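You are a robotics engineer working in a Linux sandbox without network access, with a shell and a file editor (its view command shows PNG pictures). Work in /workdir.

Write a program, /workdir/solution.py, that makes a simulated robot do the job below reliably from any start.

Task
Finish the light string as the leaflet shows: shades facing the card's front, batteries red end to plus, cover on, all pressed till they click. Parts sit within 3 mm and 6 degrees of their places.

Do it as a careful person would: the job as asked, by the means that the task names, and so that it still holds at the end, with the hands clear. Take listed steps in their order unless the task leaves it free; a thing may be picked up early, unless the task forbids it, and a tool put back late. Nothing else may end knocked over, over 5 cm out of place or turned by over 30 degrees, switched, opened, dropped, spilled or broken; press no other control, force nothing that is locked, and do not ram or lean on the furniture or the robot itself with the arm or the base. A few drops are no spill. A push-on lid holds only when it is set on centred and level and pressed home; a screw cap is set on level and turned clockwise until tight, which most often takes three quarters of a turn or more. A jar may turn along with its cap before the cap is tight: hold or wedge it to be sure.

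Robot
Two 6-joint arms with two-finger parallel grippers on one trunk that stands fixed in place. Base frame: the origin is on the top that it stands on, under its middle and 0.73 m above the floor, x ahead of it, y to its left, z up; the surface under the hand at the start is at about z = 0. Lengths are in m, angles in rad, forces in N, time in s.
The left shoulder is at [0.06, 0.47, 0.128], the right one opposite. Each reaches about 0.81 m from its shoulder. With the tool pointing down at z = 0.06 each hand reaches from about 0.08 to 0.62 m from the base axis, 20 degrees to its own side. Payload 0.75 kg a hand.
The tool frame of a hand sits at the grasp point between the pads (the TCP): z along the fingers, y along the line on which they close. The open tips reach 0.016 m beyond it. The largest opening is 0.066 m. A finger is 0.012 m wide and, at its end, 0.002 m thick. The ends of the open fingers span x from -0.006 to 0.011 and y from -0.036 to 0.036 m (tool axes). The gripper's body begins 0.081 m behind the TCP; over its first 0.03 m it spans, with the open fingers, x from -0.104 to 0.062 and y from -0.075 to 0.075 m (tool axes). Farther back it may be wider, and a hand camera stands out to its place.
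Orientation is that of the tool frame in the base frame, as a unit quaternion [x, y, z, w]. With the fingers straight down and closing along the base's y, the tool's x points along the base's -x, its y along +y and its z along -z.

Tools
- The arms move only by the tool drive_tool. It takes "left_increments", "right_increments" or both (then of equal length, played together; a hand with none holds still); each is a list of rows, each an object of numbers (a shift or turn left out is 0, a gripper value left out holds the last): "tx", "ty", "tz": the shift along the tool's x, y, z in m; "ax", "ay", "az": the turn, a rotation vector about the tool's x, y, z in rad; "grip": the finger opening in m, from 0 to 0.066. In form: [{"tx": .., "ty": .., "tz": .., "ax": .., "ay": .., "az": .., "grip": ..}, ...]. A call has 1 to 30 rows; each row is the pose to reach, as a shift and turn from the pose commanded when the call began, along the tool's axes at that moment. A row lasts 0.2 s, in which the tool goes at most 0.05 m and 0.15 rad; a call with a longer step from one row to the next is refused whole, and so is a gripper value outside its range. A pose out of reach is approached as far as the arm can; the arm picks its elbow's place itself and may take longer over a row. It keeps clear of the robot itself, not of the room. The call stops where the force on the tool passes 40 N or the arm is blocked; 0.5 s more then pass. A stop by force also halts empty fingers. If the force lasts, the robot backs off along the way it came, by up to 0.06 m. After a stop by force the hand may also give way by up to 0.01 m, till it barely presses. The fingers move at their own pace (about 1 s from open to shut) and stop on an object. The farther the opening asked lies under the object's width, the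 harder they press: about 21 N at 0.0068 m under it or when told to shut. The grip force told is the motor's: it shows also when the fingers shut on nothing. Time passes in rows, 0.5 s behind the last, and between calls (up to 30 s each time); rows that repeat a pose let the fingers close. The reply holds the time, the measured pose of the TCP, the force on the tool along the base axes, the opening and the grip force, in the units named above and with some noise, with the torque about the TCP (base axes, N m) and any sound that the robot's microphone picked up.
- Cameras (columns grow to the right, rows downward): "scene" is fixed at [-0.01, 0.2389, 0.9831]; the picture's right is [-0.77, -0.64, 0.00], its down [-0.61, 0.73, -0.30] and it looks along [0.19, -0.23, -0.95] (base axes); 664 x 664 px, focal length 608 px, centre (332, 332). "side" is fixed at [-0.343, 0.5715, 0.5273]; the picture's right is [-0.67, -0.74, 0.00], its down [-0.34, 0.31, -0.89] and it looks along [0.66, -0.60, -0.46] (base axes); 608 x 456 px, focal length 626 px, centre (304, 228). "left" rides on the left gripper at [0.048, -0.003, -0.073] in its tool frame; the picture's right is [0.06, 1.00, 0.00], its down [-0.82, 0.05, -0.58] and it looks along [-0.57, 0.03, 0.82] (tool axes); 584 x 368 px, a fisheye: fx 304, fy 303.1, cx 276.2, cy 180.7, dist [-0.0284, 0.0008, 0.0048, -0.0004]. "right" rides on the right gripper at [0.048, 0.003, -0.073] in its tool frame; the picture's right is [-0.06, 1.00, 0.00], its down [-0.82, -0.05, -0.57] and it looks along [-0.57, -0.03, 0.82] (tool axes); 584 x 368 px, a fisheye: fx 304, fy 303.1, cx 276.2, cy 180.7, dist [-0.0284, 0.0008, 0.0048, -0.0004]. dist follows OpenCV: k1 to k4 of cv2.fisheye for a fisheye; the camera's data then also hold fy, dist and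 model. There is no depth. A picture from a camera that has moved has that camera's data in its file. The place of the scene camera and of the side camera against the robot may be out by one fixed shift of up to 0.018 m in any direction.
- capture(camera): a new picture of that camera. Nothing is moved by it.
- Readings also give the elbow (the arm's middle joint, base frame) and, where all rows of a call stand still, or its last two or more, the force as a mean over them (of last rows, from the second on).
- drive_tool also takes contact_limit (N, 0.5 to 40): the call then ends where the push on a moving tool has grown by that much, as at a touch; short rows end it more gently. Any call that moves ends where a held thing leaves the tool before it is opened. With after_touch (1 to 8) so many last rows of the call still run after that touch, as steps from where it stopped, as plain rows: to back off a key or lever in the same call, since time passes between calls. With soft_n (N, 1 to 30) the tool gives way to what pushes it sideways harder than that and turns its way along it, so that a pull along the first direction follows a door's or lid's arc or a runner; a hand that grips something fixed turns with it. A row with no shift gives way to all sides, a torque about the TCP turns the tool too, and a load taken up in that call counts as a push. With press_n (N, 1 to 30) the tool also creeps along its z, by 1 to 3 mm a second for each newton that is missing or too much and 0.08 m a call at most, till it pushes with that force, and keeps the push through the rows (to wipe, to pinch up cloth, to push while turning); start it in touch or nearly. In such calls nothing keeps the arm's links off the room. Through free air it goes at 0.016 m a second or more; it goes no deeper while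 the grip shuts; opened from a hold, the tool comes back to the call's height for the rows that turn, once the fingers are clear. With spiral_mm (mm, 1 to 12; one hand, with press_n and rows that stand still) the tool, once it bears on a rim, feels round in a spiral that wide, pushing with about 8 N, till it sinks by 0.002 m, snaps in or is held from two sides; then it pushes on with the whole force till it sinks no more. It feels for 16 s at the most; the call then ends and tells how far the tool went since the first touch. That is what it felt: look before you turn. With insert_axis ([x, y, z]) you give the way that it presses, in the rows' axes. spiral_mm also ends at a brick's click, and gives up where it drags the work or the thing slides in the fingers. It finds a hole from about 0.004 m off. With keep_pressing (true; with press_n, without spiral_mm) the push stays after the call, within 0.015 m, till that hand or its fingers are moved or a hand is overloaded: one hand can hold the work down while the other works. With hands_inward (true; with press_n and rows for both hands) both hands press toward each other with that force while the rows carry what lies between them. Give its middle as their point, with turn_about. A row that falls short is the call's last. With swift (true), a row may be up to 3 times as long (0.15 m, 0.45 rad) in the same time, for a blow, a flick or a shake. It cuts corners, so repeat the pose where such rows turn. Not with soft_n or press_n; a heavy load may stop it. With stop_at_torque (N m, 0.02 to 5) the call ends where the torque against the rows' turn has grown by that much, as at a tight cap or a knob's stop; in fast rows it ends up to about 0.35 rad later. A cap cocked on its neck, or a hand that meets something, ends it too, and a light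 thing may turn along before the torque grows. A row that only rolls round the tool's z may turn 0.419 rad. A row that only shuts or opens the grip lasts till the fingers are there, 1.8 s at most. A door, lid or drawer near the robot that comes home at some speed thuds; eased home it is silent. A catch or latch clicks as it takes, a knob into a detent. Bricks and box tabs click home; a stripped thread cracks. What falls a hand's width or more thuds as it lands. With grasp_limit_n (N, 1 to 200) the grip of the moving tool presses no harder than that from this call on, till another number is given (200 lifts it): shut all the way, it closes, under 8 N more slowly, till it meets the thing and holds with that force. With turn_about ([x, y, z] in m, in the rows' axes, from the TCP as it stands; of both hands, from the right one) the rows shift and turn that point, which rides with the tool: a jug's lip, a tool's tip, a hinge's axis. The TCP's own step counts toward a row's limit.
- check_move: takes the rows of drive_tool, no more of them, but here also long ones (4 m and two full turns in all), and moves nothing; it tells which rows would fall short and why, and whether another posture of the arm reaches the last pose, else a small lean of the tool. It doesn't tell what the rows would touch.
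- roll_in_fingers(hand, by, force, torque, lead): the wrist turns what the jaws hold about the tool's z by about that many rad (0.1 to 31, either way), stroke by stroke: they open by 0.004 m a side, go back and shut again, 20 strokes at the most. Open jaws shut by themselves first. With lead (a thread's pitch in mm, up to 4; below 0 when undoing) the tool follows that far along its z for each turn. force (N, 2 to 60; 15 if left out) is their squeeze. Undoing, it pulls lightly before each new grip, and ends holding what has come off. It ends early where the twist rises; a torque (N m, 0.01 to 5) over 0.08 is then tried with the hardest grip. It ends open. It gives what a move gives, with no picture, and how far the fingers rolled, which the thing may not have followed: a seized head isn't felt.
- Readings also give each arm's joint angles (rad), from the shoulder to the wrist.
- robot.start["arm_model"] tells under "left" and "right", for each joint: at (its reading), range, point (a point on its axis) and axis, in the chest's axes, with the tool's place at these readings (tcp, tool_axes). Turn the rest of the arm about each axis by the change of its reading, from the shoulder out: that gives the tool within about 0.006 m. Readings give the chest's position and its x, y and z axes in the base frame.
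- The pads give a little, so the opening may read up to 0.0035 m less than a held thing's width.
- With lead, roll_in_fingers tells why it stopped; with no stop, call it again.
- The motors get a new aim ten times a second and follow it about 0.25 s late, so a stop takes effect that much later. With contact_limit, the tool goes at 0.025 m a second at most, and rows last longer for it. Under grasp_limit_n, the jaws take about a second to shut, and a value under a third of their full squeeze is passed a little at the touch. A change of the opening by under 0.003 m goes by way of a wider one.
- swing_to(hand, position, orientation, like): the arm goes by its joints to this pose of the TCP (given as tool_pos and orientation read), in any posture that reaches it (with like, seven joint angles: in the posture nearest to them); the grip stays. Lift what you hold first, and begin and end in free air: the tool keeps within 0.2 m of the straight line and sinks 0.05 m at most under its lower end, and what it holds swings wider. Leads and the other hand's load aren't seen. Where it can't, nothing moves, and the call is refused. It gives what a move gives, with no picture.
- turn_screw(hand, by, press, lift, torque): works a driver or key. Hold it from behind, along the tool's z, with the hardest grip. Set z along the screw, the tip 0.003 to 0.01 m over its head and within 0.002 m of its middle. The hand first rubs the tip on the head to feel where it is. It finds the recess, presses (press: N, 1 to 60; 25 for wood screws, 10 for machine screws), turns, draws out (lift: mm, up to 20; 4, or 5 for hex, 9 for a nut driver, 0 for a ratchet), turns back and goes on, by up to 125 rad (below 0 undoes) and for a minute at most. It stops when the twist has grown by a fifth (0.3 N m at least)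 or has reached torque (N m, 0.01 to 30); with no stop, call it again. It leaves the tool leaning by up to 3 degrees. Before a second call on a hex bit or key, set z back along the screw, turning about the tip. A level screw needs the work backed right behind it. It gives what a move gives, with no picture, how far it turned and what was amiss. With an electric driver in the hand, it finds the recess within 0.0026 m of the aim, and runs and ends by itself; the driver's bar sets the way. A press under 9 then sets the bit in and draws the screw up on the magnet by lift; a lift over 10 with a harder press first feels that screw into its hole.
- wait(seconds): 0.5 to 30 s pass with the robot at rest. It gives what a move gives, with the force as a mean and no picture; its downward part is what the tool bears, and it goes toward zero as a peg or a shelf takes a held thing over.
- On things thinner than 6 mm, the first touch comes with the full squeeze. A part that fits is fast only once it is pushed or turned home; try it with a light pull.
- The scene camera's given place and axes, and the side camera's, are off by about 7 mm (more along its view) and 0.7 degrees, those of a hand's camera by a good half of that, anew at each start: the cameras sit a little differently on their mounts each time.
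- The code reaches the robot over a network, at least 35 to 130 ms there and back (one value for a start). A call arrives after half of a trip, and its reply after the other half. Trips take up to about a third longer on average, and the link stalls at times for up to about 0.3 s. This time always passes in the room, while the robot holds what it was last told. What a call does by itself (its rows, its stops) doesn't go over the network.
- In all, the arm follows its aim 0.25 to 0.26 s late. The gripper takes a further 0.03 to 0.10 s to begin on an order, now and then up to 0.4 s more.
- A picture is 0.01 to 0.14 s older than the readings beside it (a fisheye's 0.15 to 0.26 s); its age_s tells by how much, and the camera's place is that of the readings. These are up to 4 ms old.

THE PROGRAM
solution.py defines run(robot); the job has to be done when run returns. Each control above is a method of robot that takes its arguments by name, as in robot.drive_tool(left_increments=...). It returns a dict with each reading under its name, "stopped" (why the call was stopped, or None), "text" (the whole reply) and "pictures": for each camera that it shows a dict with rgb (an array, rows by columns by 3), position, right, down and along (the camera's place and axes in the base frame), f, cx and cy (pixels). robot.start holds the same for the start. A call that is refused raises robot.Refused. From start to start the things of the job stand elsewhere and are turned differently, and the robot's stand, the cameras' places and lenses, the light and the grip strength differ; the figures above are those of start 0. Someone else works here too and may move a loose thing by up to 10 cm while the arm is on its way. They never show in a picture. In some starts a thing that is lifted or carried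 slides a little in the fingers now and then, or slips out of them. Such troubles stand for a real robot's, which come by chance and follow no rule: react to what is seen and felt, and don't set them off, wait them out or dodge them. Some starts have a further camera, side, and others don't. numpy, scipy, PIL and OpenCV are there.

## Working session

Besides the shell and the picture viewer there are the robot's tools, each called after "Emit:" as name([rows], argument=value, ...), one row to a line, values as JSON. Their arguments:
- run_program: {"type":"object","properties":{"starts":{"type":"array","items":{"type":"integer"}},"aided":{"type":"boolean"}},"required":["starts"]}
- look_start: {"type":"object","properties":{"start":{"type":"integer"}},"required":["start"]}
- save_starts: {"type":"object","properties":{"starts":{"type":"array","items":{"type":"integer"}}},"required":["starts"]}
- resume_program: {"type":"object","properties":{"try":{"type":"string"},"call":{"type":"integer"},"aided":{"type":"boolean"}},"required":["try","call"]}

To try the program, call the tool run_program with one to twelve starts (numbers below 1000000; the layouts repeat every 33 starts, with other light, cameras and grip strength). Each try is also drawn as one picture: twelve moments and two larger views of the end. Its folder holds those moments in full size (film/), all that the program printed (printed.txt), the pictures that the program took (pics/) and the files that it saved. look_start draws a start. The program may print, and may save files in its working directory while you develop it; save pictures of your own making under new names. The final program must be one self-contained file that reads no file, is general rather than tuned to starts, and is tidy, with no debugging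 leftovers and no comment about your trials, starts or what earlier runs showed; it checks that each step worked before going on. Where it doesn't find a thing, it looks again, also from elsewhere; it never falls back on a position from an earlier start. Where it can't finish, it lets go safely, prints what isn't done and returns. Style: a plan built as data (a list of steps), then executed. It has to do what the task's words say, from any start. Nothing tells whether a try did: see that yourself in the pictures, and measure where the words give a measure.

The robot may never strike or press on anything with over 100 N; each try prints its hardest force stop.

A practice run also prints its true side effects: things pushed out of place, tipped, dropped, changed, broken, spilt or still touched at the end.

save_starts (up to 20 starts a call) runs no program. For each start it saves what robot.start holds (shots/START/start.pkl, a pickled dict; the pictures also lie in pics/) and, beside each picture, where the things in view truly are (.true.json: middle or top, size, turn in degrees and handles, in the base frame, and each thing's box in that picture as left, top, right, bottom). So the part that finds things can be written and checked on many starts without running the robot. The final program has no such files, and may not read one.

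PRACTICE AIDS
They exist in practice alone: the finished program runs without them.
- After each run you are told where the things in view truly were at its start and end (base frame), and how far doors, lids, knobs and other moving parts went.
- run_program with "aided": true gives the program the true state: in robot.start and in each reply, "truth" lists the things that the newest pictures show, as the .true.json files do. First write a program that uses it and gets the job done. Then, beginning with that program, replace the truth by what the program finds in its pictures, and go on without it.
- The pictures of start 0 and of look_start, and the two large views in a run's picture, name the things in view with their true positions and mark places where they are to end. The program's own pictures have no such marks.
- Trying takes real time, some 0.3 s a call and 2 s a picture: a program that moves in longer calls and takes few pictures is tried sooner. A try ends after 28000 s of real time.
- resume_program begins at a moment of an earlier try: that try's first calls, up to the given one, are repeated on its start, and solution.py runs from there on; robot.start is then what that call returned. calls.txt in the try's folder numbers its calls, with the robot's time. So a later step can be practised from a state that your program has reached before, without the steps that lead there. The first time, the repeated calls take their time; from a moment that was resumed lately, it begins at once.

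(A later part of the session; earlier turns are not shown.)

```bash
cd /workdir && cat src/g_job.py
```

```text
# ---------------------------------------------------------------- the job

CARRY = 0.074  # the height of a part's underside on its way
SLACK = 0.014  # by which the fingers are wider than a part as they go down round it
STANCES = (  # for looking at a point: its place in the tool frame, the hand's pitch, and a cost
    ((-0.07, 0, 0.10), 0, 0), ((-0.04, 0, 0.10), 0, 0.7), ((0, 0, 0.12), 0, 1.5), ((-0.12, 0, 0.10), 0, 1.6),
    ((-0.07, 0, 0.10), 0.3, 1.7), ((-0.03, 0, 0.11), -0.45, 2.0), ((-0.07, 0, 0.10), 0.55, 2.2), ((-0.16, 0, 0.08), 0, 2.3))
SLIDES = list(product((0, 0.2, -0.2, 0.4, -0.4, 0.65, -0.65), (0, 0.006)))  # of a part in the fingers: turn and shift
SEARCH = [(0, 0)] + [0.0014 * flat(a)[:2] for a in np.arange(4) * np.pi / 2]  # offsets to try where a part catches


def raised(tool, part):
    """A tool pose lifted by as much as takes a part from this pose to the height for carrying it."""
    return tool.shifted(UP * (CARRY - part.p[2]))


class Job:
    def __init__(self, robot):
        self.robot = robot
        self.arms = [Arm(robot, name) for name in ("left", "right")]
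        self.room = self.overview = None

    # moving and looking

    def route(self, arm, pose, width, onward=()):
        """Joint readings along a clear way to a pose, from which the hand can go straight on to others; or None."""
        stops = [arm.joints_for(stop) for stop in (pose, *onward)]
        if any(q is None for q in stops) or not all(arm.path(a, b) for a, b in zip(stops, stops[1:])):
            return None
        for path in islice(self.room.routes(arm, stops[0], max(arm.width, width)), 3):
            if arm.permits(path[::-(len(path) // 20 + 1)][::-1] + stops[1:]):
                return path
        return None

    def can_work(self, arm, tool, raised):
        """Whether a hand can get down to a pose from above, and has a little room there."""
        self.make_room(arm)
        play = [tool.nudged(np.r_[UP * 0.06 * (-1) ** k, 0.004 * (flat(k * np.pi / 2) - UP)]) for k in np.arange(4)]
        return self.route(arm, raised, OPEN, [tool, *play]) is not None

    def travel(self, arm, pose, grip=None, then=None):
        """Takes one hand to a pose by a clear way, and from there straight on to another; the other hand stands aside."""
        self.make_room(arm)
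        self.move(arm, pose, grip, then)

    def move(self, arm, pose, grip=None, then=None):
        path = self.route(arm, pose, grip or 0, [then] if then else [])
        if path is None:
            raise Trouble(f"the {arm.name} hand has no clear way to {np.round(pose.p, 3)}")
        arm.follow(path + (arm.path(path[-1], arm.joints_for(then), 0.02)[1:] if then else []), grip)

    def make_room(self, arm):
        for other in self.arms:
            if other is not arm:
                self.park(other)

    def park(self, arm):
        aside = hanging([0.33, arm.shoulder[1], 0.2])
        if np.linalg.norm(arm.true().p - aside.p) < 0.03:
            return
        if self.room:
            self.move(arm, aside, None if arm.load else OPEN)
        else:
            arm.go(aside, OPEN, pace=0.035)

    def nearest(self, point):
        return sorted(self.arms, key=lambda arm: np.linalg.norm(arm.foot - point))

    def sight(self, arm):
        """Takes a picture with a hand; measures its load, and corrects its place by the card if that shows."""
        view = arm.look()
        if arm.load:
            self.measure_load(arm, view)
        for part in self.room.fitted:
            view.hide(part.pose @ part.kind.cloud)
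        first, card = not arm.sightings, self.room.card
        if first:
            seen, scale = match_card(view, card, 0.06, np.radians(np.arange(-12, 13, 3)), (0.8, 0.9, 1, 1.1, 1.2))
            view.pose = card @ seen.inv() @ view.pose
            view.pose.p = card.p + (view.pose.p - card.p) / scale
        pose, count, info = track_card(view, card, np.repeat([0.04, 0.015] if first else [0.01, 0.004], 3), (10, 5, 3, 2))
        if count > (100 if first else 25):
            tool = pose @ arm.lens.inv()
            lever = np.eye(6)
            lever[3:, :3] = np.cross(np.eye(3), pose.p - tool.p).T
            arm.learn(view.read, view.q, tool, lever.T @ info @ lever / 0.3 ** 2)
        view.pose, view.clear = arm.true(view.read, view.q) @ arm.lens, arm.finger_mask(view)
        return view

    def measure_load(self, arm, view):
        """Finds how the held part sits in the fingers, and hides it in the view."""
        kind, world = arm.load.kind, view.pose
        view.pose = arm.lens
        pads, best = np.array([PAD_X, 0, kind.depth]), 0
        for pivot, slide in SLIDES:
            slid = Pose(turn([0, pivot, 0]), pads + UP * slide) @ arm.load.pose.shifted(-pads)
            fit, share = fit_outline(view, kind, slid, [0.01, 0.03, 0.01, 0.003, 0.001, 0.003], (16, 8, 4, 2, 2))
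            if share > best + 0.1:
                pose, best = fit, share
            if best > 0.75:
                break
        if arm.width < 0.004 or best < 0.4:
            raise Trouble(f"the {kind.name} is not in the fingers as it should be")
        if kind.face and arm.load.turned:
            turned, shown = find_face(view, kind, pose)
            pose = turned if shown > 0.3 else pose
        arm.load.pose = pose
        view.hide(pose @ kind.cloud)
        view.pose = world

    def viewpoints(self, arm, point, preference):
        """Poses from which a hand looks at a point on the table; preference gives the cost of each hand yaw."""
        options = product(np.radians(np.arange(-180, 180, 15)), STANCES)
        for yaw, (seen, pitch, _) in sorted(options, key=lambda option: preference(option[0]) + option[1][2]):
            tool = hanging(point * [1, 1, 0], yaw, pitch)
            tool = tool.shifted(-tool.R @ seen)
            if self.room.allows(arm, tool, margin=0.014):
                yield tool

    def look_at(self, arm, point, preference):
        self.make_room(arm)
        for tool in islice(self.viewpoints(arm, point, preference), 30):
            path = self.route(arm, tool, OPEN, [tool.shifted(-UP * 0.01)])
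            if path:
                arm.follow(path, OPEN)
                return self.sight(arm)
        raise Trouble(f"the {arm.name} hand cannot look at {np.round(point, 3)}")

    # finding things

    def fixed_view(self, camera, card):
        """A picture of a fixed camera whose pose is corrected by the card, and the card's pose; or None."""
        view = View(self.robot.capture(camera=camera)["pictures"][camera])
        seen, _ = match_card(view, card or upright([0.25, 0, CARD_TOP]), 0.15, np.radians(np.arange(-21, 22, 3)))
        pose, count, _ = track_card(view, seen, [0.012] * 3 + [0.015] * 3, (6, 4, 2, 2))
        if count < 80:
            return None
        seen = view.pose @ pose.inv() @ seen
        card = card or upright([*seen.p[:2], CARD_TOP], seen.yaw)
        view.pose = card @ seen.inv() @ view.pose
        return view, card

    def survey(self):
        """Finds the card, the leaflet and the parts, and has each hand take its bearings from the card."""
        for arm in self.arms:
            self.park(arm)
        for camera in (name for name in ("scene", "side") if name in self.robot.start["pictures"]):
            found = self.fixed_view(camera, None)
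            if found:
                break
        else:
            raise Trouble("the card is not in view")
        self.overview, card = found
        self.camera = camera
        self.room = Room(card, match_leaflet(self.overview, card)[0])
        self.room.take_stock(self.overview, card.p, 0.5)
        for arm in self.arms[::-1]:
            side = np.sign(arm.shoulder[1])
            found = arm.find_fingers(View(self.robot.start["pictures"][arm.name])) or arm.find_fingers(arm.look())
            for place in ([-0.07, 0.17 * side, 0.14], [-0.04, 0.12 * side, 0.10]):
                self.travel(arm, hanging(card @ place), OPEN)
                found = found or arm.find_fingers(arm.look())
                self.sight(arm)
            if not (found and arm.sightings):
                raise Trouble(f"the {arm.name} camera does not show its fingers and the card")

    def search(self, kind):
        """Looks over the table anew, with the fixed camera and then, if none of this kind shows, with the hands."""
        room = self.room
        for arm in self.arms:
            self.park(arm)
        view = View(self.robot.capture(camera=self.camera)["pictures"][self.camera])
        view.pose, self.overview, room.loose = self.overview.pose, view, []
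        room.take_stock(view, room.card.p, 0.5)
        for x, y in product((0.12, 0.27, 0.42), (0.3, 0.12, -0.12, -0.3, -0.45)):
            if any(part.kind is kind for part in room.loose):
                return
            point = np.array([x, y, 0])
            arm = self.nearest(point)[0]
            bearing = heading(point - arm.foot)
            if any(self.viewpoints(arm, point, lambda yaw: abs(wrap(yaw - bearing)))):
                room.take_stock(self.look_at(arm, point, lambda yaw: abs(wrap(yaw - bearing))), point, 0.12)

    def choose(self, kind, arm):
        """The loose part of this kind that is handiest for an arm."""
        if not any(part.kind is kind for part in self.room.loose):
            self.search(kind)
        parts = [part for part in self.room.loose if part.kind is kind]
        if not parts:
            raise Trouble(f"no loose {kind.name} is to be seen")
        return min(parts, key=lambda part: np.linalg.norm(part.pose.p - arm.foot))

    def locate(self, view, part):
        """Measures a loose part's pose in a view, also if it lies some way off. Returns whether it is there."""
        kind, expected = part.kind, part.pose
        others = [other.pose.p for other in self.room.loose if other is not part and other.kind is kind and other.score > 0.6]
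        guesses = [seen.pose for seen in self.room.sightings(view, kind, expected.p, 0.13, 0.2)
                   if all(np.linalg.norm(seen.pose.p - p) > 0.02 for p in others)]
        sigma = [0.003, 0.003, 0.1 if kind.lookalikes else 0.001, 0.01, 0.01, 0.002]
        guesses.sort(key=lambda guess: np.linalg.norm(guess.p - expected.p))
        for guess in [expected] * part.studied + guesses[:3]:
            yaws = [guess.yaw + turn_ for turn_ in kind.lookalikes] if kind.lookalikes else [expected.yaw]
            pose, share = max((fit_outline(view, kind, upright([*guess.p[:2], expected.p[2]], yaw),
                                           sigma, (16, 8, 4, 2, 2)) for yaw in yaws),
                              key=lambda fit: fit[1])
            if share > 0.5:
                moved = np.linalg.norm((pose.p - expected.p)[:2]) > 0.01
                part.pose, part.score = upright(pose.p, pose.yaw), 2.0
                part.studied, part.turned = True, (part.turned and not moved) or not kind.face
                return True
        return False

    def study(self, arm, part):
        """Looks at a loose part, from several sides if its face is turned away. Returns whether it is there."""
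        tried, hint = [], None

        def cost(yaw):
            if hint is not None:
                return 2 * abs(wrap(yaw - hint))
            fresh = min([abs(wrap(yaw - before)) for before in tried] + [2.0])
            return 0.3 * abs(wrap(yaw - arm.true().yaw)) - 2 * fresh

        for _ in range(5):
            view = self.look_at(arm, part.pose.p, cost)
            tried.append(arm.true().yaw)
            if not self.locate(view, part):
                return False
            if part.turned:
                break
            pose, shown = find_face(view, part.kind, part.pose)
            hint = pose.yaw if shown > 0.06 and hint is None else None
            if shown > 0.4:
                part.pose, part.turned = pose, True
                break
        return True

    def give_up(self, part):
        """Looks over the table again for a part that isn't where it was seen; a place that misleads twice is left."""
        doubted, part.score = part.score < 0.6, 0
        self.search(part.kind)
        for other in self.room.loose:
            if other.kind is part.kind and np.linalg.norm(other.pose.p - part.pose.p) < 0.015:
                other.score = 0.5
                if doubted:
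                    self.room.loose.remove(other)
                    self.room.mistaken.append(other)
                break

    # taking parts

    def grasps(self, arm, part, for_fitting):
        """Clear grips on a loose part, the best first: its pose as one of its like poses, and the hand's turns."""
        kind = part.kind
        poses = [part.pose @ upright([0, 0, 0], a) for a in np.arange(0, 6.28, kind.period or np.pi / 12)]
        if for_fitting:
            options = product(poses, kind.leeway if part.turned else (), (0,), kind.rolls)
        else:
            options = product(poses, kind.grips, np.radians([0, 15, -15, 25, -25, 35, -35]), kind.rolls)

        def cost(option):
            pose, yaw, pitch, roll = option
            awry = abs(yaw) if for_fitting else 5 * abs(yaw - kind.squared(yaw))
            return 4 * awry + 8 * (abs(pitch) + abs(roll)) + 0.3 * abs(wrap(pose.yaw + kind.side + yaw))

        for margin, (pose, *turns) in product((0.007, 0.001), sorted(options, key=cost)):
            tool, opening = pose @ kind.grasp(*turns), kind.width(turns[0]) + SLACK
            if ((tool @ hand_points(opening))[:, 2].min() > pose.p[2] - 0.001
                    and self.room.allows(arm, tool, opening, margin, but=part)
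                    and self.room.allows(arm, tool.shifted(UP * 0.045), margin=margin, but=part)
                    and self.room.allows(arm, raised(tool, pose))):
                yield pose, turns

    def grips(self, arms, part, for_fitting):
        """Those grips of these arms that the robot can get to."""
        for arm in arms:
            for pose, turns in self.grasps(arm, part, for_fitting):
                tool = pose @ part.kind.grasp(*turns)
                if self.can_work(arm, tool, raised(tool, pose)):
                    yield arm, pose, turns

    def pick(self, part, arm, pose, turns):
        """Takes a part up, after a last look at it. Returns False, with the hand raised, if it isn't as expected."""
        kind, (yaw, pitch, _) = part.kind, turns
        grasp, opening = kind.grasp(*turns), kind.width(yaw) + SLACK
        above = raised(pose @ grasp, pose)
        self.travel(arm, above, OPEN, then=(pose @ grasp).shifted(UP * 0.045))
        part.pose = pose
        there = self.locate(self.sight(arm), part)
        off = part.pose.minus(pose)
        part.pose = upright(part.pose.p, pose.yaw + wrap(off[2], kind.period or 1e-6))
        if not there or np.linalg.norm(off[3:5]) > 0.01 or abs(wrap(part.pose.yaw - pose.yaw)) > 0.25:
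            part.studied = there
            arm.go(above)
            return False
        tool = part.pose @ grasp
        arm.go(tool.shifted(UP * 0.04), opening, tolerance=0.0015)
        arm.go(tool, pace=0.015, tolerance=0.001)
        arm.grip(0)
        if abs(arm.width - kind.width(kind.squared(yaw))) > 0.006:
            arm.grip(opening)
            arm.go(above)
            part.studied = False
            return False
        self.room.loose.remove(part)
        part.pose, arm.load = kind.grasp(kind.squared(yaw), pitch).inv(), part
        arm.go(raised(tool, pose), pace=0.02)
        return True

    def free_places(self, arm, fitter):
        """Places on the bare table where an arm can set its load down so that the fitter can grip it for fitting."""
        room, part = self.room, arm.load
        points, colour, seen = self.overview.from_above([0.2, 0, 0], 0.36, 0.01)
        reach = np.linalg.norm(part.kind.extent[:2]) if part.kind.lookalikes else part.kind.extent[0]
        bare = cv2.distanceTransform((is_white(colour) & seen).astype(np.uint8), cv2.DIST_L2, 3) * 0.01 > reach + 0.01
        points, bare = points[::2, ::2].reshape(-1, 3), bare[::2, ::2].ravel()
        gap = np.min([room.gaps(points, solid) for solid in room.solids(arm)] + [room.bounds(points)], 0) - reach
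        far = np.max([np.linalg.norm(points - a.foot, axis=1) for a in (arm, fitter)], 0)
        cost = 0.3 * ~bare + 3 * (0.04 - gap).clip(0) + abs(far - 0.3) + 0.3 * np.linalg.norm(points - arm.true().p, axis=1)
        roomy = np.min([np.linalg.norm(points - a.foot, axis=1) for a in self.arms], 0) > 0.22
        roomy &= (np.linalg.norm(points, axis=1) > 0.115) & (points[:, 0] > 0.07)
        usable = np.flatnonzero((gap > 0.015) & (far < 0.565) & roomy)
        for i in usable[cost[usable].argsort()][:60]:
            for yaw in np.radians([0, 45, -45, 90, -90, 135, -135, 180]):
                place = upright(points[i], yaw)
                tool = place @ part.pose.inv()
                if (room.allows(arm, tool, arm.width + SLACK) and room.allows(arm, tool.shifted(UP * CARRY))
                        and any(self.grasps(fitter, Part(part.kind, place, turned=True), True))
                        and self.can_work(arm, tool, raised(tool, place))):
                    yield place

    def set_down(self, arm, fitter):
        """Puts the load on the table, within the fitter's reach."""
        part = arm.load
        place = next(self.free_places(arm, fitter), None)
        if place is None:
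            raise Trouble(f"there is no free place for the {part.kind.name}")
        tool = place @ part.pose.inv()
        self.travel(arm, tool.shifted(UP * CARRY), then=tool.shifted(UP * 0.04))
        try:
            self.sight(arm)
        except Trouble:
            part.studied = False
        tool = place @ part.pose.inv()
        arm.go(tool.shifted(UP * (0.014 if part.studied else 0.03)), pace=0.015)
        arm.lower(tool, TOUCH, step=0.003)
        self.let_go(arm, self.room.loose).pose.p[2] = 0

    def let_go(self, arm, among, opening=None):
        """Opens the fingers where they are and lifts them clear; the part joins a list."""
        part, tool = arm.load, arm.true()
        arm.ease()
        arm.grip(min(opening or arm.width + SLACK, OPEN))
        arm.load, part.pose = None, tool @ part.pose
        part.pose = upright(part.pose.p, part.pose.yaw)
        among.append(part)
        arm.go(raised(tool, part.pose), pace=0.02)
        return part

    def fetch(self, kind, seat):
        """Gets a part into a hand that reaches the seat, with the grip for fitting it. Returns that arm."""
        tool = raised(seat @ kind.grasp(), seat)
        able = [arm for arm in self.nearest(seat.p) if self.room.allows(arm, tool, margin=0.004, bounds_only=True)]
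        if not able:
            raise Trouble("neither hand reaches the place")
        for _ in range(8):
            part = self.choose(kind, able[0])
            near = self.nearest(part.pose.p)[0]
            if not (part.studied and part.turned) and not self.study(near, part):
                self.give_up(part)
                continue
            direct = next(self.grips(able, part, True), None)
            grip = direct or next(self.grips(self.nearest(part.pose.p), part, False), None)
            if grip is None:
                raise Trouble(f"the {kind.name} cannot be gripped where it is")
            if self.pick(part, *grip):
                if direct:
                    return grip[0]
                self.set_down(grip[0], able[0])
        raise Trouble(f"the {kind.name} could not be taken up")

    # fitting parts

    def set_on(self, arm, seat, way):
        """Lowers the load onto its seat, trying a little to each side if it catches, and lets go of it there."""
        part = arm.load
        over = raised(seat @ part.pose.inv(), seat)
        first = over.shifted(way.survey)
        self.travel(arm, first if self.room.allows(arm, first, arm.width, bounds_only=True) else over)
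        self.sight(arm)
        arm.go(raised(seat @ part.pose.inv(), seat))
        for offset in SEARCH:
            arm.go((seat @ part.pose.inv()).shifted(UP * (way.hover + 0.004)), pace=0.015, tolerance=0.001)
            self.sight(arm)
            goal = seat.shifted(np.r_[offset, 0]) @ part.pose.inv()
            arm.go(goal.shifted(UP * way.hover), tolerance=0.0005)
            part.clicked, left = arm.lower(goal, way.force, way.entered)
            if part.clicked or left < way.entered:
                return self.let_go(arm, self.room.fitted, way.opening)
            arm.ease()
        raise Trouble(f"the {part.kind.name} does not go onto its place")

    def press(self, arm, part, seat, force):
        """Presses on a part's top with the shut fingertips until it clicks."""
        top = seat.p + UP * part.kind.extent[2]
        goal = hanging(top, seat.yaw + part.kind.side)
        goal = goal.shifted(-goal.R @ [PAD_X, 0, TIP_Z])
        self.travel(arm, goal.shifted(UP * 0.05), 0.004)
        arm.go(goal.shifted(UP * 0.02), tolerance=0.001)
        self.sight(arm)
        arm.go(goal.shifted(UP * 0.014), tolerance=0.0007)
        clicked, _ = arm.lower(goal, force)
        part.clicked |= clicked
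        arm.ease()
        arm.go(goal.shifted(UP * 0.05))

    def adjust(self, arm, part, seat, force):
        """Grips a shade on its bulb, turns it to the front, and presses it if it hasn't clicked."""
        grasp = part.kind.grasp(np.clip(wrap(seat.yaw - part.pose.yaw) / 2, -0.5, 0.5))
        tool = upright([*seat.p[:2], part.pose.p[2]], part.pose.yaw) @ grasp
        self.travel(arm, raised(tool, seat), OPEN, then=tool.shifted(UP * 0.045))
        self.sight(arm)
        arm.go(tool.shifted(UP * 0.04), part.kind.width(0) + SLACK, tolerance=0.001)
        arm.go(tool, pace=0.015, tolerance=0.0007)
        arm.grip(0)
        self.room.fitted.remove(part)
        part.pose, arm.load = grasp.inv(), part
        self.sight(arm)
        goal = seat @ part.pose.inv()
        arm.go(Pose(turn(UP * wrap(goal.yaw - arm.true().yaw)) @ arm.true().R, arm.true().p), touching=True)
        if not part.clicked:
            part.clicked, _ = arm.lower(arm.true().shifted(-UP * 0.004), force)
        self.let_go(arm, self.room.fitted)

    def inspect(self, arm, part, seat):
        """Measures how a part lies at its seat. Returns its turn and shift from there."""
        kind = part.kind
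        view = self.look_at(arm, seat.p, lambda yaw: 2 * abs(wrap(yaw - seat.yaw - kind.side)))
        pose, share = fit_outline(view, kind, seat, [0.02, 0.02, 0.05, 0.002, 0.002, 0.004], (12, 6, 3, 2, 2))
        if kind.face:
            pose, shown = find_face(view, kind, pose)
            pose = pose if shown > 0.2 else pose @ upright([0, 0, 0], 1.0)
        if share < 0.55:
            self.room.fitted.remove(part)
            raise Trouble(f"the {kind.name} is not on its place")
        part.pose = upright(pose.p, pose.yaw if kind.period else seat.yaw)
        return part.pose.minus(seat)

    def fit(self, kind, place, way):
        """Fits one part at a place on the card, and sees that it sits there."""
        seat = self.room.card @ upright(place)
        part = next((part for part in self.room.fitted
                     if part.kind is kind and np.linalg.norm((part.pose.p - seat.p)[:2]) < 0.012), None)
        arm = self.nearest(seat.p)[0]
        if part is None:
            arm = self.fetch(kind, seat)
            part = self.set_on(arm, seat, way)
        for _ in range(3):
            if way.push and not part.clicked:
                self.press(arm, part, seat, way.push)
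            off = self.inspect(arm, part, seat)
            home = off[5] < (0.004 if part.clicked else 0.001) and np.linalg.norm(off[3:5]) < 0.004
            if home and abs(off[2]) < np.radians(3.5):
                part.pose = seat
                return
            if not way.push:
                self.adjust(arm, part, seat, way.force)
        raise Trouble(f"the {kind.name} does not sit right")

    # after trouble, and at the end

    def recover(self):
        """Lifts the hands, and sets down what they hold."""
        for arm in self.arms:
            arm.ease()
            if arm.load and arm.width < 0.004:
                arm.load = None
            if not arm.load and arm.width < OPEN - 0.02 and arm.true().p[2] < 0.07:
                arm.grip(arm.width + 0.008)
            tool = arm.true()
            if tool.p[2] < 0.085:
                arm.go(tool.shifted(UP * (0.095 - tool.p[2])), pace=0.015)
            if arm.load:
                self.set_down(arm, arm)

    def stand_clear(self):
        for arm in self.arms:
            self.park(arm)
```

```bash
cd /workdir && cat src/a_geom.py src/d_arm.py
```

```text
"""Assemble the light string: shades on their bulbs, batteries in the box, cover on top.

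All places are kept in a world frame that is tied to the card and lies close to the base frame.
The hands' readings are corrected by what their cameras see of the card and of their own fingers.
"""
from dataclasses import dataclass
from itertools import islice, product

import cv2
import numpy as np
from scipy.spatial.transform import Rotation

UP = np.array([0.0, 0.0, 1.0])
DOWN = np.diag([-1.0, 1.0, -1.0])  # tool axes with the fingers down and the camera on the robot's side


class Trouble(Exception):
    """A step did not work out."""


# ---------------------------------------------------------------- geometry

def turn(vector):
    return cv2.Rodrigues(np.asarray(vector, float))[0]


def rotvec(matrix):
    return Rotation.from_matrix(matrix).as_rotvec()


def wrap(angle, period=2 * np.pi):
    return (angle + period / 2) % period - period / 2


def unit(v):
    return v / (np.linalg.norm(v, axis=-1, keepdims=True) + 1e-12)


def heading(v):
    return np.arctan2(v[1], v[0])


def flat(angle):
    """Level unit vectors with these headings."""
    return np.stack([np.cos(angle), np.sin(angle), np.zeros_like(angle)], -1)


def rectangle(half, step):
    """Points along the sides of a level rectangle, and their outward directions."""
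    points, outward = [], []
    for axis, side in product((0, 1), (-1, 1)):
        for along in np.arange(step - half[1 - axis], half[1 - axis] - step / 2, step):
            outward.append(side * np.eye(3)[axis])
            points.append(half[axis] * outward[-1] + along * np.eye(3)[1 - axis])
    return np.array(points), np.array(outward)


@dataclass
class Pose:
    R: np.ndarray
    p: np.ndarray

    def __matmul__(self, other):
        if isinstance(other, Pose):
            return Pose(self.R @ other.R, self.R @ other.p + self.p)
        return np.asarray(other) @ self.R.T + self.p

    def inv(self):
        return Pose(self.R.T, -self.R.T @ self.p)

    def shifted(self, by):
        return Pose(self.R, self.p + by)

    def nudged(self, x):
        """Turned by x[:3] about its own origin and shifted by x[3:], both in the outer frame's axes."""
        return Pose(turn(x[:3]) @ self.R, self.p + x[3:])

    def minus(self, other):
        return np.r_[rotvec(self.R @ other.R.T), self.p - other.p]

    @property
    def yaw(self):
        return heading(self.R[:, 1]) - np.pi / 2


def upright(p, yaw=0.0):
    return Pose(turn(UP * yaw), np.array(p, float))


def hanging(p, yaw=0.0, pitch=0.0, roll=0.0):
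    """A tool pose with the fingers down; a positive pitch swings the wrist toward the camera's side."""
    return Pose(turn(UP * yaw) @ DOWN @ turn([0, -pitch, 0]) @ turn([roll, 0, 0]), np.array(p, float))


# ---------------------------------------------------------------- the arms

JOINTS = [0, 1, 3, 4, 5, 6]
PLAY = np.array([4.5, 9.5, 7.5, 3.0, 1.5, 4.0]) * 1e-3  # rad by which a joint's friction holds it behind its aim
ERROR_SIZES = np.array([0.008, 0.008, 0.008, 0.025, 0.025, 0.04]  # the joints' zeros
                       + [0.006] * 2  # sag of shoulder and elbow
                       + [0.006, 0.006, 0.02] + [0.02, 0.02, 0.006]  # turn and shift of the arm's foot
                       + [0.008] * 2 + [0.0015] * 2)  # tilt and shift of the fingers on the wrist
OPEN = 0.066
TOUCH = 4.5  # N
PAD_X, TIP_Z = 0.0032, 0.0168  # the middle of the fingertips in the tool frame
FINGER_TIP = np.array([[0.0081, 0.0, TIP_Z], [-0.0016, 0.0, TIP_Z], [0.0081, 0.0021, TIP_Z]])
FINGER_EDGES = (  # start, direction, outward side, stretch and count for the outline's straight edges
    (FINGER_TIP[0], [-1, 0, 0], [0, 0, 1], (0.0012, 0.0085), 6),
    (FINGER_TIP[1], [-0.168, 0, -1], [-1, 0, 0], (0.002, 0.045), 14),
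    (FINGER_TIP[2], [0.238, 0.305, -1], [0, 1, 0.3], (0.002, 0.020), 14))


def finger_edges(width):
    points, tangents, outward = [], [], []
    for mirror in ([1, -1, 1], [1, 1, 1]):
        for start, way, out, stretch, count in FINGER_EDGES:
            points.append((start + [0, width / 2, 0] + np.linspace(*stretch, count)[:, None] * way) * mirror)
            tangents.append(np.tile(np.multiply(way, mirror), (count, 1)))
            outward.append(np.tile(np.multiply(out, mirror), (count, 1)))
    return np.vstack(points), np.vstack(tangents), np.vstack(outward)


class Arm:
    """One arm: its kinematics, its aim, and the estimate of where it truly is for what it reads."""

    def __init__(self, robot, name):
        self.robot, self.name = robot, name
        self.model = robot.start["arm_model"][name]
        self.chest = np.array(robot.start["chest position"])
        self.shoulder = self.chest + self.model["point"][1]
        self.sense = self.model["axis"][0][2]
        self.limits = np.array(self.model["range"])[JOINTS]
        self.note(robot.start)
        self.aim, self.bias = self.q.copy(), np.zeros(6)
        self.lens = self.nominal = self.read.inv() @ View(robot.start["pictures"][name]).given
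        self.errors, self.sightings = np.zeros(len(ERROR_SIZES)), []
        self.load = None  # the part in the fingers, with its pose in the tool frame

    # kinematics of the readings

    def chain(self, q):
        """The tool's pose for these joint readings, and the joints' axes and places."""
        moved, axes, places = Pose(np.eye(3), self.chest), [], []
        for j, angle in zip(JOINTS, q):
            axis, point = unit(np.array(self.model["axis"][j])), np.array(self.model["point"][j])
            axes.append(moved.R @ axis)
            places.append(moved @ point)
            R = turn(axis * (angle - self.model["at"][j]))
            moved = moved @ Pose(R, point - R @ point)
        u, _, vt = np.linalg.svd(np.array(self.model["tool_axes"]).T)
        return moved @ Pose(u @ vt, np.array(self.model["tcp"])), np.array(axes), np.array(places)

    def jacobian(self, q):
        pose, axes, places = self.chain(q)
        return pose, np.vstack([axes.T, np.cross(axes, pose.p - places).T])

    def solve(self, pose, q=None):
        """Joint readings for a read pose with the elbow up, or None if it is out of reach."""
        if q is None:
            bearing = heading(pose.p - self.shoulder)
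            q = np.array([self.sense * bearing, 0.0, 1.6, 0.0, 1.5, self.sense * wrap(bearing - pose.yaw)])
        for _ in range(30):
            now, J = self.jacobian(q)
            miss = pose.minus(now)
            if abs(miss).max() < 1e-6:
                return q
            step = np.linalg.solve(J.T @ J + 1e-6 * np.eye(6), J.T @ miss)
            q = q + step / max(1, abs(step).max() / 0.4)
        return None

    def note(self, reply):
        self.reply = reply
        self.read = Pose(Rotation.from_quat(reply[self.name + "_orientation"]).as_matrix(),
                         np.array(reply[self.name + "_tool_pos"]))
        rough = np.array(reply[self.name + "_joint angles"])[JOINTS]
        exact = self.solve(self.read, rough)
        self.q = rough if exact is None else exact
        self.width = reply[self.name + "_gripper_width"]
        self.force = np.array(reply[self.name + "_force"])

    # from readings to the truth

    def error_terms(self, q):
        """The true tool's turn and shift for each unit of the errors listed in ERROR_SIZES."""
        pose, J = self.jacobian(q)
        sag = J[:, 1:3] * J[5, 1:3] / 0.3
        base = np.eye(6)
        base[3:, :3] = np.cross(np.eye(3), pose.p - self.shoulder).T
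        return np.hstack([J, sag, base, np.kron(np.eye(2), pose.R[:, :2])])

    def true(self, read=None, q=None):
        read, q = (self.read, self.q) if read is None else (read, q)
        return read.nudged(self.error_terms(q) @ self.errors)

    @property
    def foot(self):
        """Where the arm stands on the table."""
        return (self.shoulder + self.errors[11:14]) * [1, 1, 0]

    def joints_for(self, pose):
        """The joint readings at which the tool truly is at this pose, or None."""
        q = self.solve(pose)
        for _ in range(2):
            if q is not None:
                off = self.error_terms(q) @ self.errors
                q = self.solve(Pose(turn(-off[:3]) @ pose.R, pose.p - off[3:]), q)
        inside = q is not None and (q > self.limits[:, 0] + 0.03).all() and (q < self.limits[:, 1] - 0.03).all()
        return q if inside else None

    def learn(self, read, q, seen, info):
        """Takes in that the tool was seen at one pose while it read another; nearby sightings count most."""
        self.sightings.append((q, self.error_terms(q), seen.minus(read), np.linalg.inv(info + np.eye(6))))
        normal, right = np.diag(1 / ERROR_SIZES ** 2), np.zeros(len(ERROR_SIZES))
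        for age, (then, terms, off, spread) in enumerate(reversed(self.sightings)):
            scatter = np.array([0.003] * 3 + [0.0007] * 3) * (0.3 + min(2 * np.linalg.norm(then - q), 1) + 0.1 * age)
            weight = np.linalg.inv(spread + np.diag(scatter ** 2))
            normal += terms.T @ weight @ terms
            right += terms.T @ weight @ off
        self.errors = np.linalg.solve(normal, right)

    def find_fingers(self, view):
        """Finds the camera's true place on the hand from the outline of the open fingers."""
        view.clear[:] = 1
        points, tangents, outward = finger_edges(self.width)
        _, n = view.normals(points, tangents, outward, self.nominal)
        shifts = np.stack(np.meshgrid(*[np.arange(-0.014, 0.0141, 0.001)] * 3), -1).reshape(-1, 3)
        u = view.pixels(points - shifts[:, None], self.nominal)
        shade = cv2.GaussianBlur(np.log(brightness(view.rgb) + 15), (0, 0), 1.2)
        contrast = (view.sample(u + 2.5 * n, shade) - view.sample(u - 2.5 * n, shade)).clip(-0.3, 0.7).mean(1)
        lens = self.nominal.shifted(shifts[contrast.argmax()])
        for reach in (5, 3, 2):
            u, n = view.normals(points, tangents, outward, lens)
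            found, w = view.edges(u, n, reach, lambda c: -brightness(c), 15)
            lens, e, _ = refine(lens, lambda at: w * ((view.pixels(points, at) - found) * n).sum(1),
                                self.nominal, [0.003] * 3 + [0.01] * 3, reach / 4)
        if (w * (abs(e) < 0.7)).mean() < 0.75:
            return False
        self.lens = lens
        return True

    def finger_mask(self, view):
        """1 where the picture is clear of the fingers."""
        mask = np.ones(view.rgb.shape[:2], np.uint8)
        s = np.linspace(0, 1, 12)[:, None]
        outline = np.array([FINGER_TIP[1] + [-0.0126, 0, -0.075], FINGER_TIP[1], FINGER_TIP[0], FINGER_TIP[2],
                            FINGER_TIP[2] + [0.0095, 0.0122, -0.04], [0.02, 0.06, -0.03], [-0.03, 0.06, -0.07]])
        outline = np.vstack([a + s * (b - a) for a, b in zip(outline, np.roll(outline, -1, 0))])
        for mirror in ([1, -1, 1], [1, 1, 1]):
            u = view.pixels((outline + [0, self.width / 2, 0]) * mirror, self.lens)
            cv2.fillPoly(mask, [u.round().astype(np.int32)], 0)
        return cv2.erode(mask, np.ones((3, 3), np.uint8)).astype(np.float32)

    def look(self):
        view = View(self.robot.capture(camera=self.name)["pictures"][self.name])
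        view.clear = self.finger_mask(view)
        view.read = view.given @ self.nominal.inv()
        q = self.solve(view.read, self.q)
        view.q = self.q if q is None else q
        view.pose = self.true(view.read, view.q) @ self.lens
        return view

    # motion

    def rows(self, poses, grip=None):
        """Rows that lead through these read poses."""
        back, rows, turned = self.chain(self.aim)[0].inv(), [], np.zeros(3)
        for pose in poses:
            step = back @ pose
            short = rotvec(step.R)
            turned = min(short, short - 2 * np.pi * unit(short), key=lambda v: np.linalg.norm(v - turned))
            rows.append(dict(zip(("tx", "ty", "tz", "ax", "ay", "az"), map(float, np.r_[step.p, turned]))))
            if grip is not None:
                rows[-1]["grip"] = float(grip)
        return rows

    def permits(self, path):
        """Whether the robot finds the way through these joint readings in reach, and clear of itself."""
        rows = self.rows([self.chain(q + self.bias)[0] for q in path])
        return "fall short" not in self.robot.check_move(**{self.name + "_increments": rows})["text"]

    def drive(self, aims, grip=None, touching=False):
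        """Plays joint aims, one a row, and comes to rest; learns in free air how far the joints sag."""
        before = self.q
        rows = self.rows([self.chain(aim)[0] for aim in aims], grip)
        reply = self.robot.drive_tool(**{self.name + "_increments": rows + 2 * rows[-1:]})
        self.note(reply)
        moved = self.q - before
        if reply["stopped"] or "out of reach" in reply["text"]:
            self.aim, self.bias = self.q.copy(), np.zeros(6)
            raise Trouble(f"the {self.name} hand was stopped: {reply['stopped'] or 'out of reach'}")
        self.aim = np.array(aims[-1])
        if not touching:
            lag = self.aim - self.q
            self.bias = np.where(abs(moved) > 0.004, lag - PLAY * np.sign(moved),
                                 np.clip(self.bias, lag - 1.5 * PLAY, lag + 1.5 * PLAY))

    def lead(self, q, start=None):
        """The aim that brings the joints to rest at q, past their friction."""
        way = q - (self.q if start is None else start)
        return q + self.bias + PLAY * np.clip(way / 0.001, -1, 1)

    def path(self, start, goal, pace=0.035):
        """Joint readings along a straight line of the tool, which turns the way its wrist allows; or None."""
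        a, b = self.chain(start)[0], self.chain(goal)[0]
        swing = self.sense * ((goal[0] - goal[5]) - (start[0] - start[5]))
        tilt = rotvec(turn(-UP * swing) @ b.R @ a.R.T)
        count = int(np.ceil(max(np.linalg.norm(b.p - a.p) / pace, (abs(swing) + np.linalg.norm(tilt)) / 0.125, 1)))
        path = [start]
        for s in np.arange(1, count + 1) / count:
            q = self.solve(Pose(turn(UP * swing * s) @ turn(tilt * s) @ a.R, a.p + s * (b.p - a.p)), path[-1])
            if q is None or (q < self.limits[:, 0]).any() or (q > self.limits[:, 1]).any():
                return None
            path.append(q)
        return path

    def follow(self, path, grip=None, touching=False):
        for first in range(0, len(path) - 1, 24):
            part = path[first:first + 25]
            self.drive([self.lead(b, a) for a, b in zip(part, part[1:])], grip, touching)

    def go(self, pose, grip=None, pace=0.025, tolerance=None, touching=False):
        """Moves the true tool straight to a pose; with a tolerance (m), corrects until it rests that near."""
        goal = self.joints_for(pose)
        path = None if goal is None else self.path(self.q, goal, pace)
        if path is None:
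            raise Trouble(f"the {self.name} hand does not reach {np.round(pose.p, 3)}")
        self.follow(path, grip, touching)
        if tolerance:
            self.settle(goal, tolerance)

    def tip_jacobian(self):
        J = self.jacobian(self.q)[1]
        J[3:] += np.cross(J[:3].T, self.read.R[:, 2] * TIP_Z).T
        return J

    def settle(self, goal, tolerance, tries=6):
        """Corrects the fingertips' place, leaving stiff joints alone where the wrist can make up for them."""
        weights = np.array([0.04, 0.04, 0.06, 1, 1, 0.4]) / tolerance
        for _ in range(tries):
            A = self.tip_jacobian() * weights[:, None]
            miss = A @ (goal - self.q)
            if np.linalg.norm(miss) < 1:
                break
            for free in ([4], [3, 4], [3, 4, 5], [0, 3, 4, 5], [0, 1, 3, 4, 5], [0, 2, 3, 4, 5], range(6)):
                step = np.zeros(6)
                step[free] = np.linalg.lstsq(A[:, free], miss, rcond=None)[0]
                if np.linalg.norm(A @ step - miss) < 0.7:
                    break
            self.drive([np.where(step != 0, self.lead(self.q + step), self.aim)])

    def lower(self, goal, force, light=None, step=0.002):
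        """Steps down toward a pose, held in line by the wrist, until a snap is heard or the push reaches the force.

        Higher above the goal than light (m), a mere touch ends it. Returns whether it snapped, and the height left.
        """
        top = self.true().p[2] - goal.p[2]
        origin, start, rest = self.joints_for(goal.shifted(UP * top)), self.q, self.aim
        trim, free, left = np.zeros(6), None, top
        for count, height in enumerate(np.arange(top - step, -0.035, -step)):
            way = self.joints_for(goal.shifted(UP * height)) - origin
            aim = np.where([0, 1, 1, 0, 1, 0], self.lead(start + way, start + way - 1e3 * way), rest + way)
            self.drive([aim + trim], touching=True)
            miss = goal @ [0, 0, TIP_Z] - self.true() @ [0, 0, TIP_Z]
            left = -miss[2]
            if count == 1:
                free = self.force[2]
            push = 0 if free is None else self.force[2] - free
            if self.snaps():
                return True, left
            if push > (TOUCH if light is not None and left > light else force):
                break
            if push < TOUCH and np.linalg.norm(miss[:2]) > 0.0004:
                trim[3:5] += 0.7 * np.linalg.solve(self.tip_jacobian()[3:5, 3:5], miss[:2])
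                trim = trim.clip(-0.015, 0.015)
        return False, left

    def snaps(self):
        return sum(line.count("snap") + line.count("click") for line in self.reply["text"].splitlines()
                   if line.startswith("heard"))

    def ease(self):
        """Stops pushing, without moving."""
        self.drive([self.q + self.bias], touching=True)

    def grip(self, width):
        self.drive([self.aim], width, touching=True)
```

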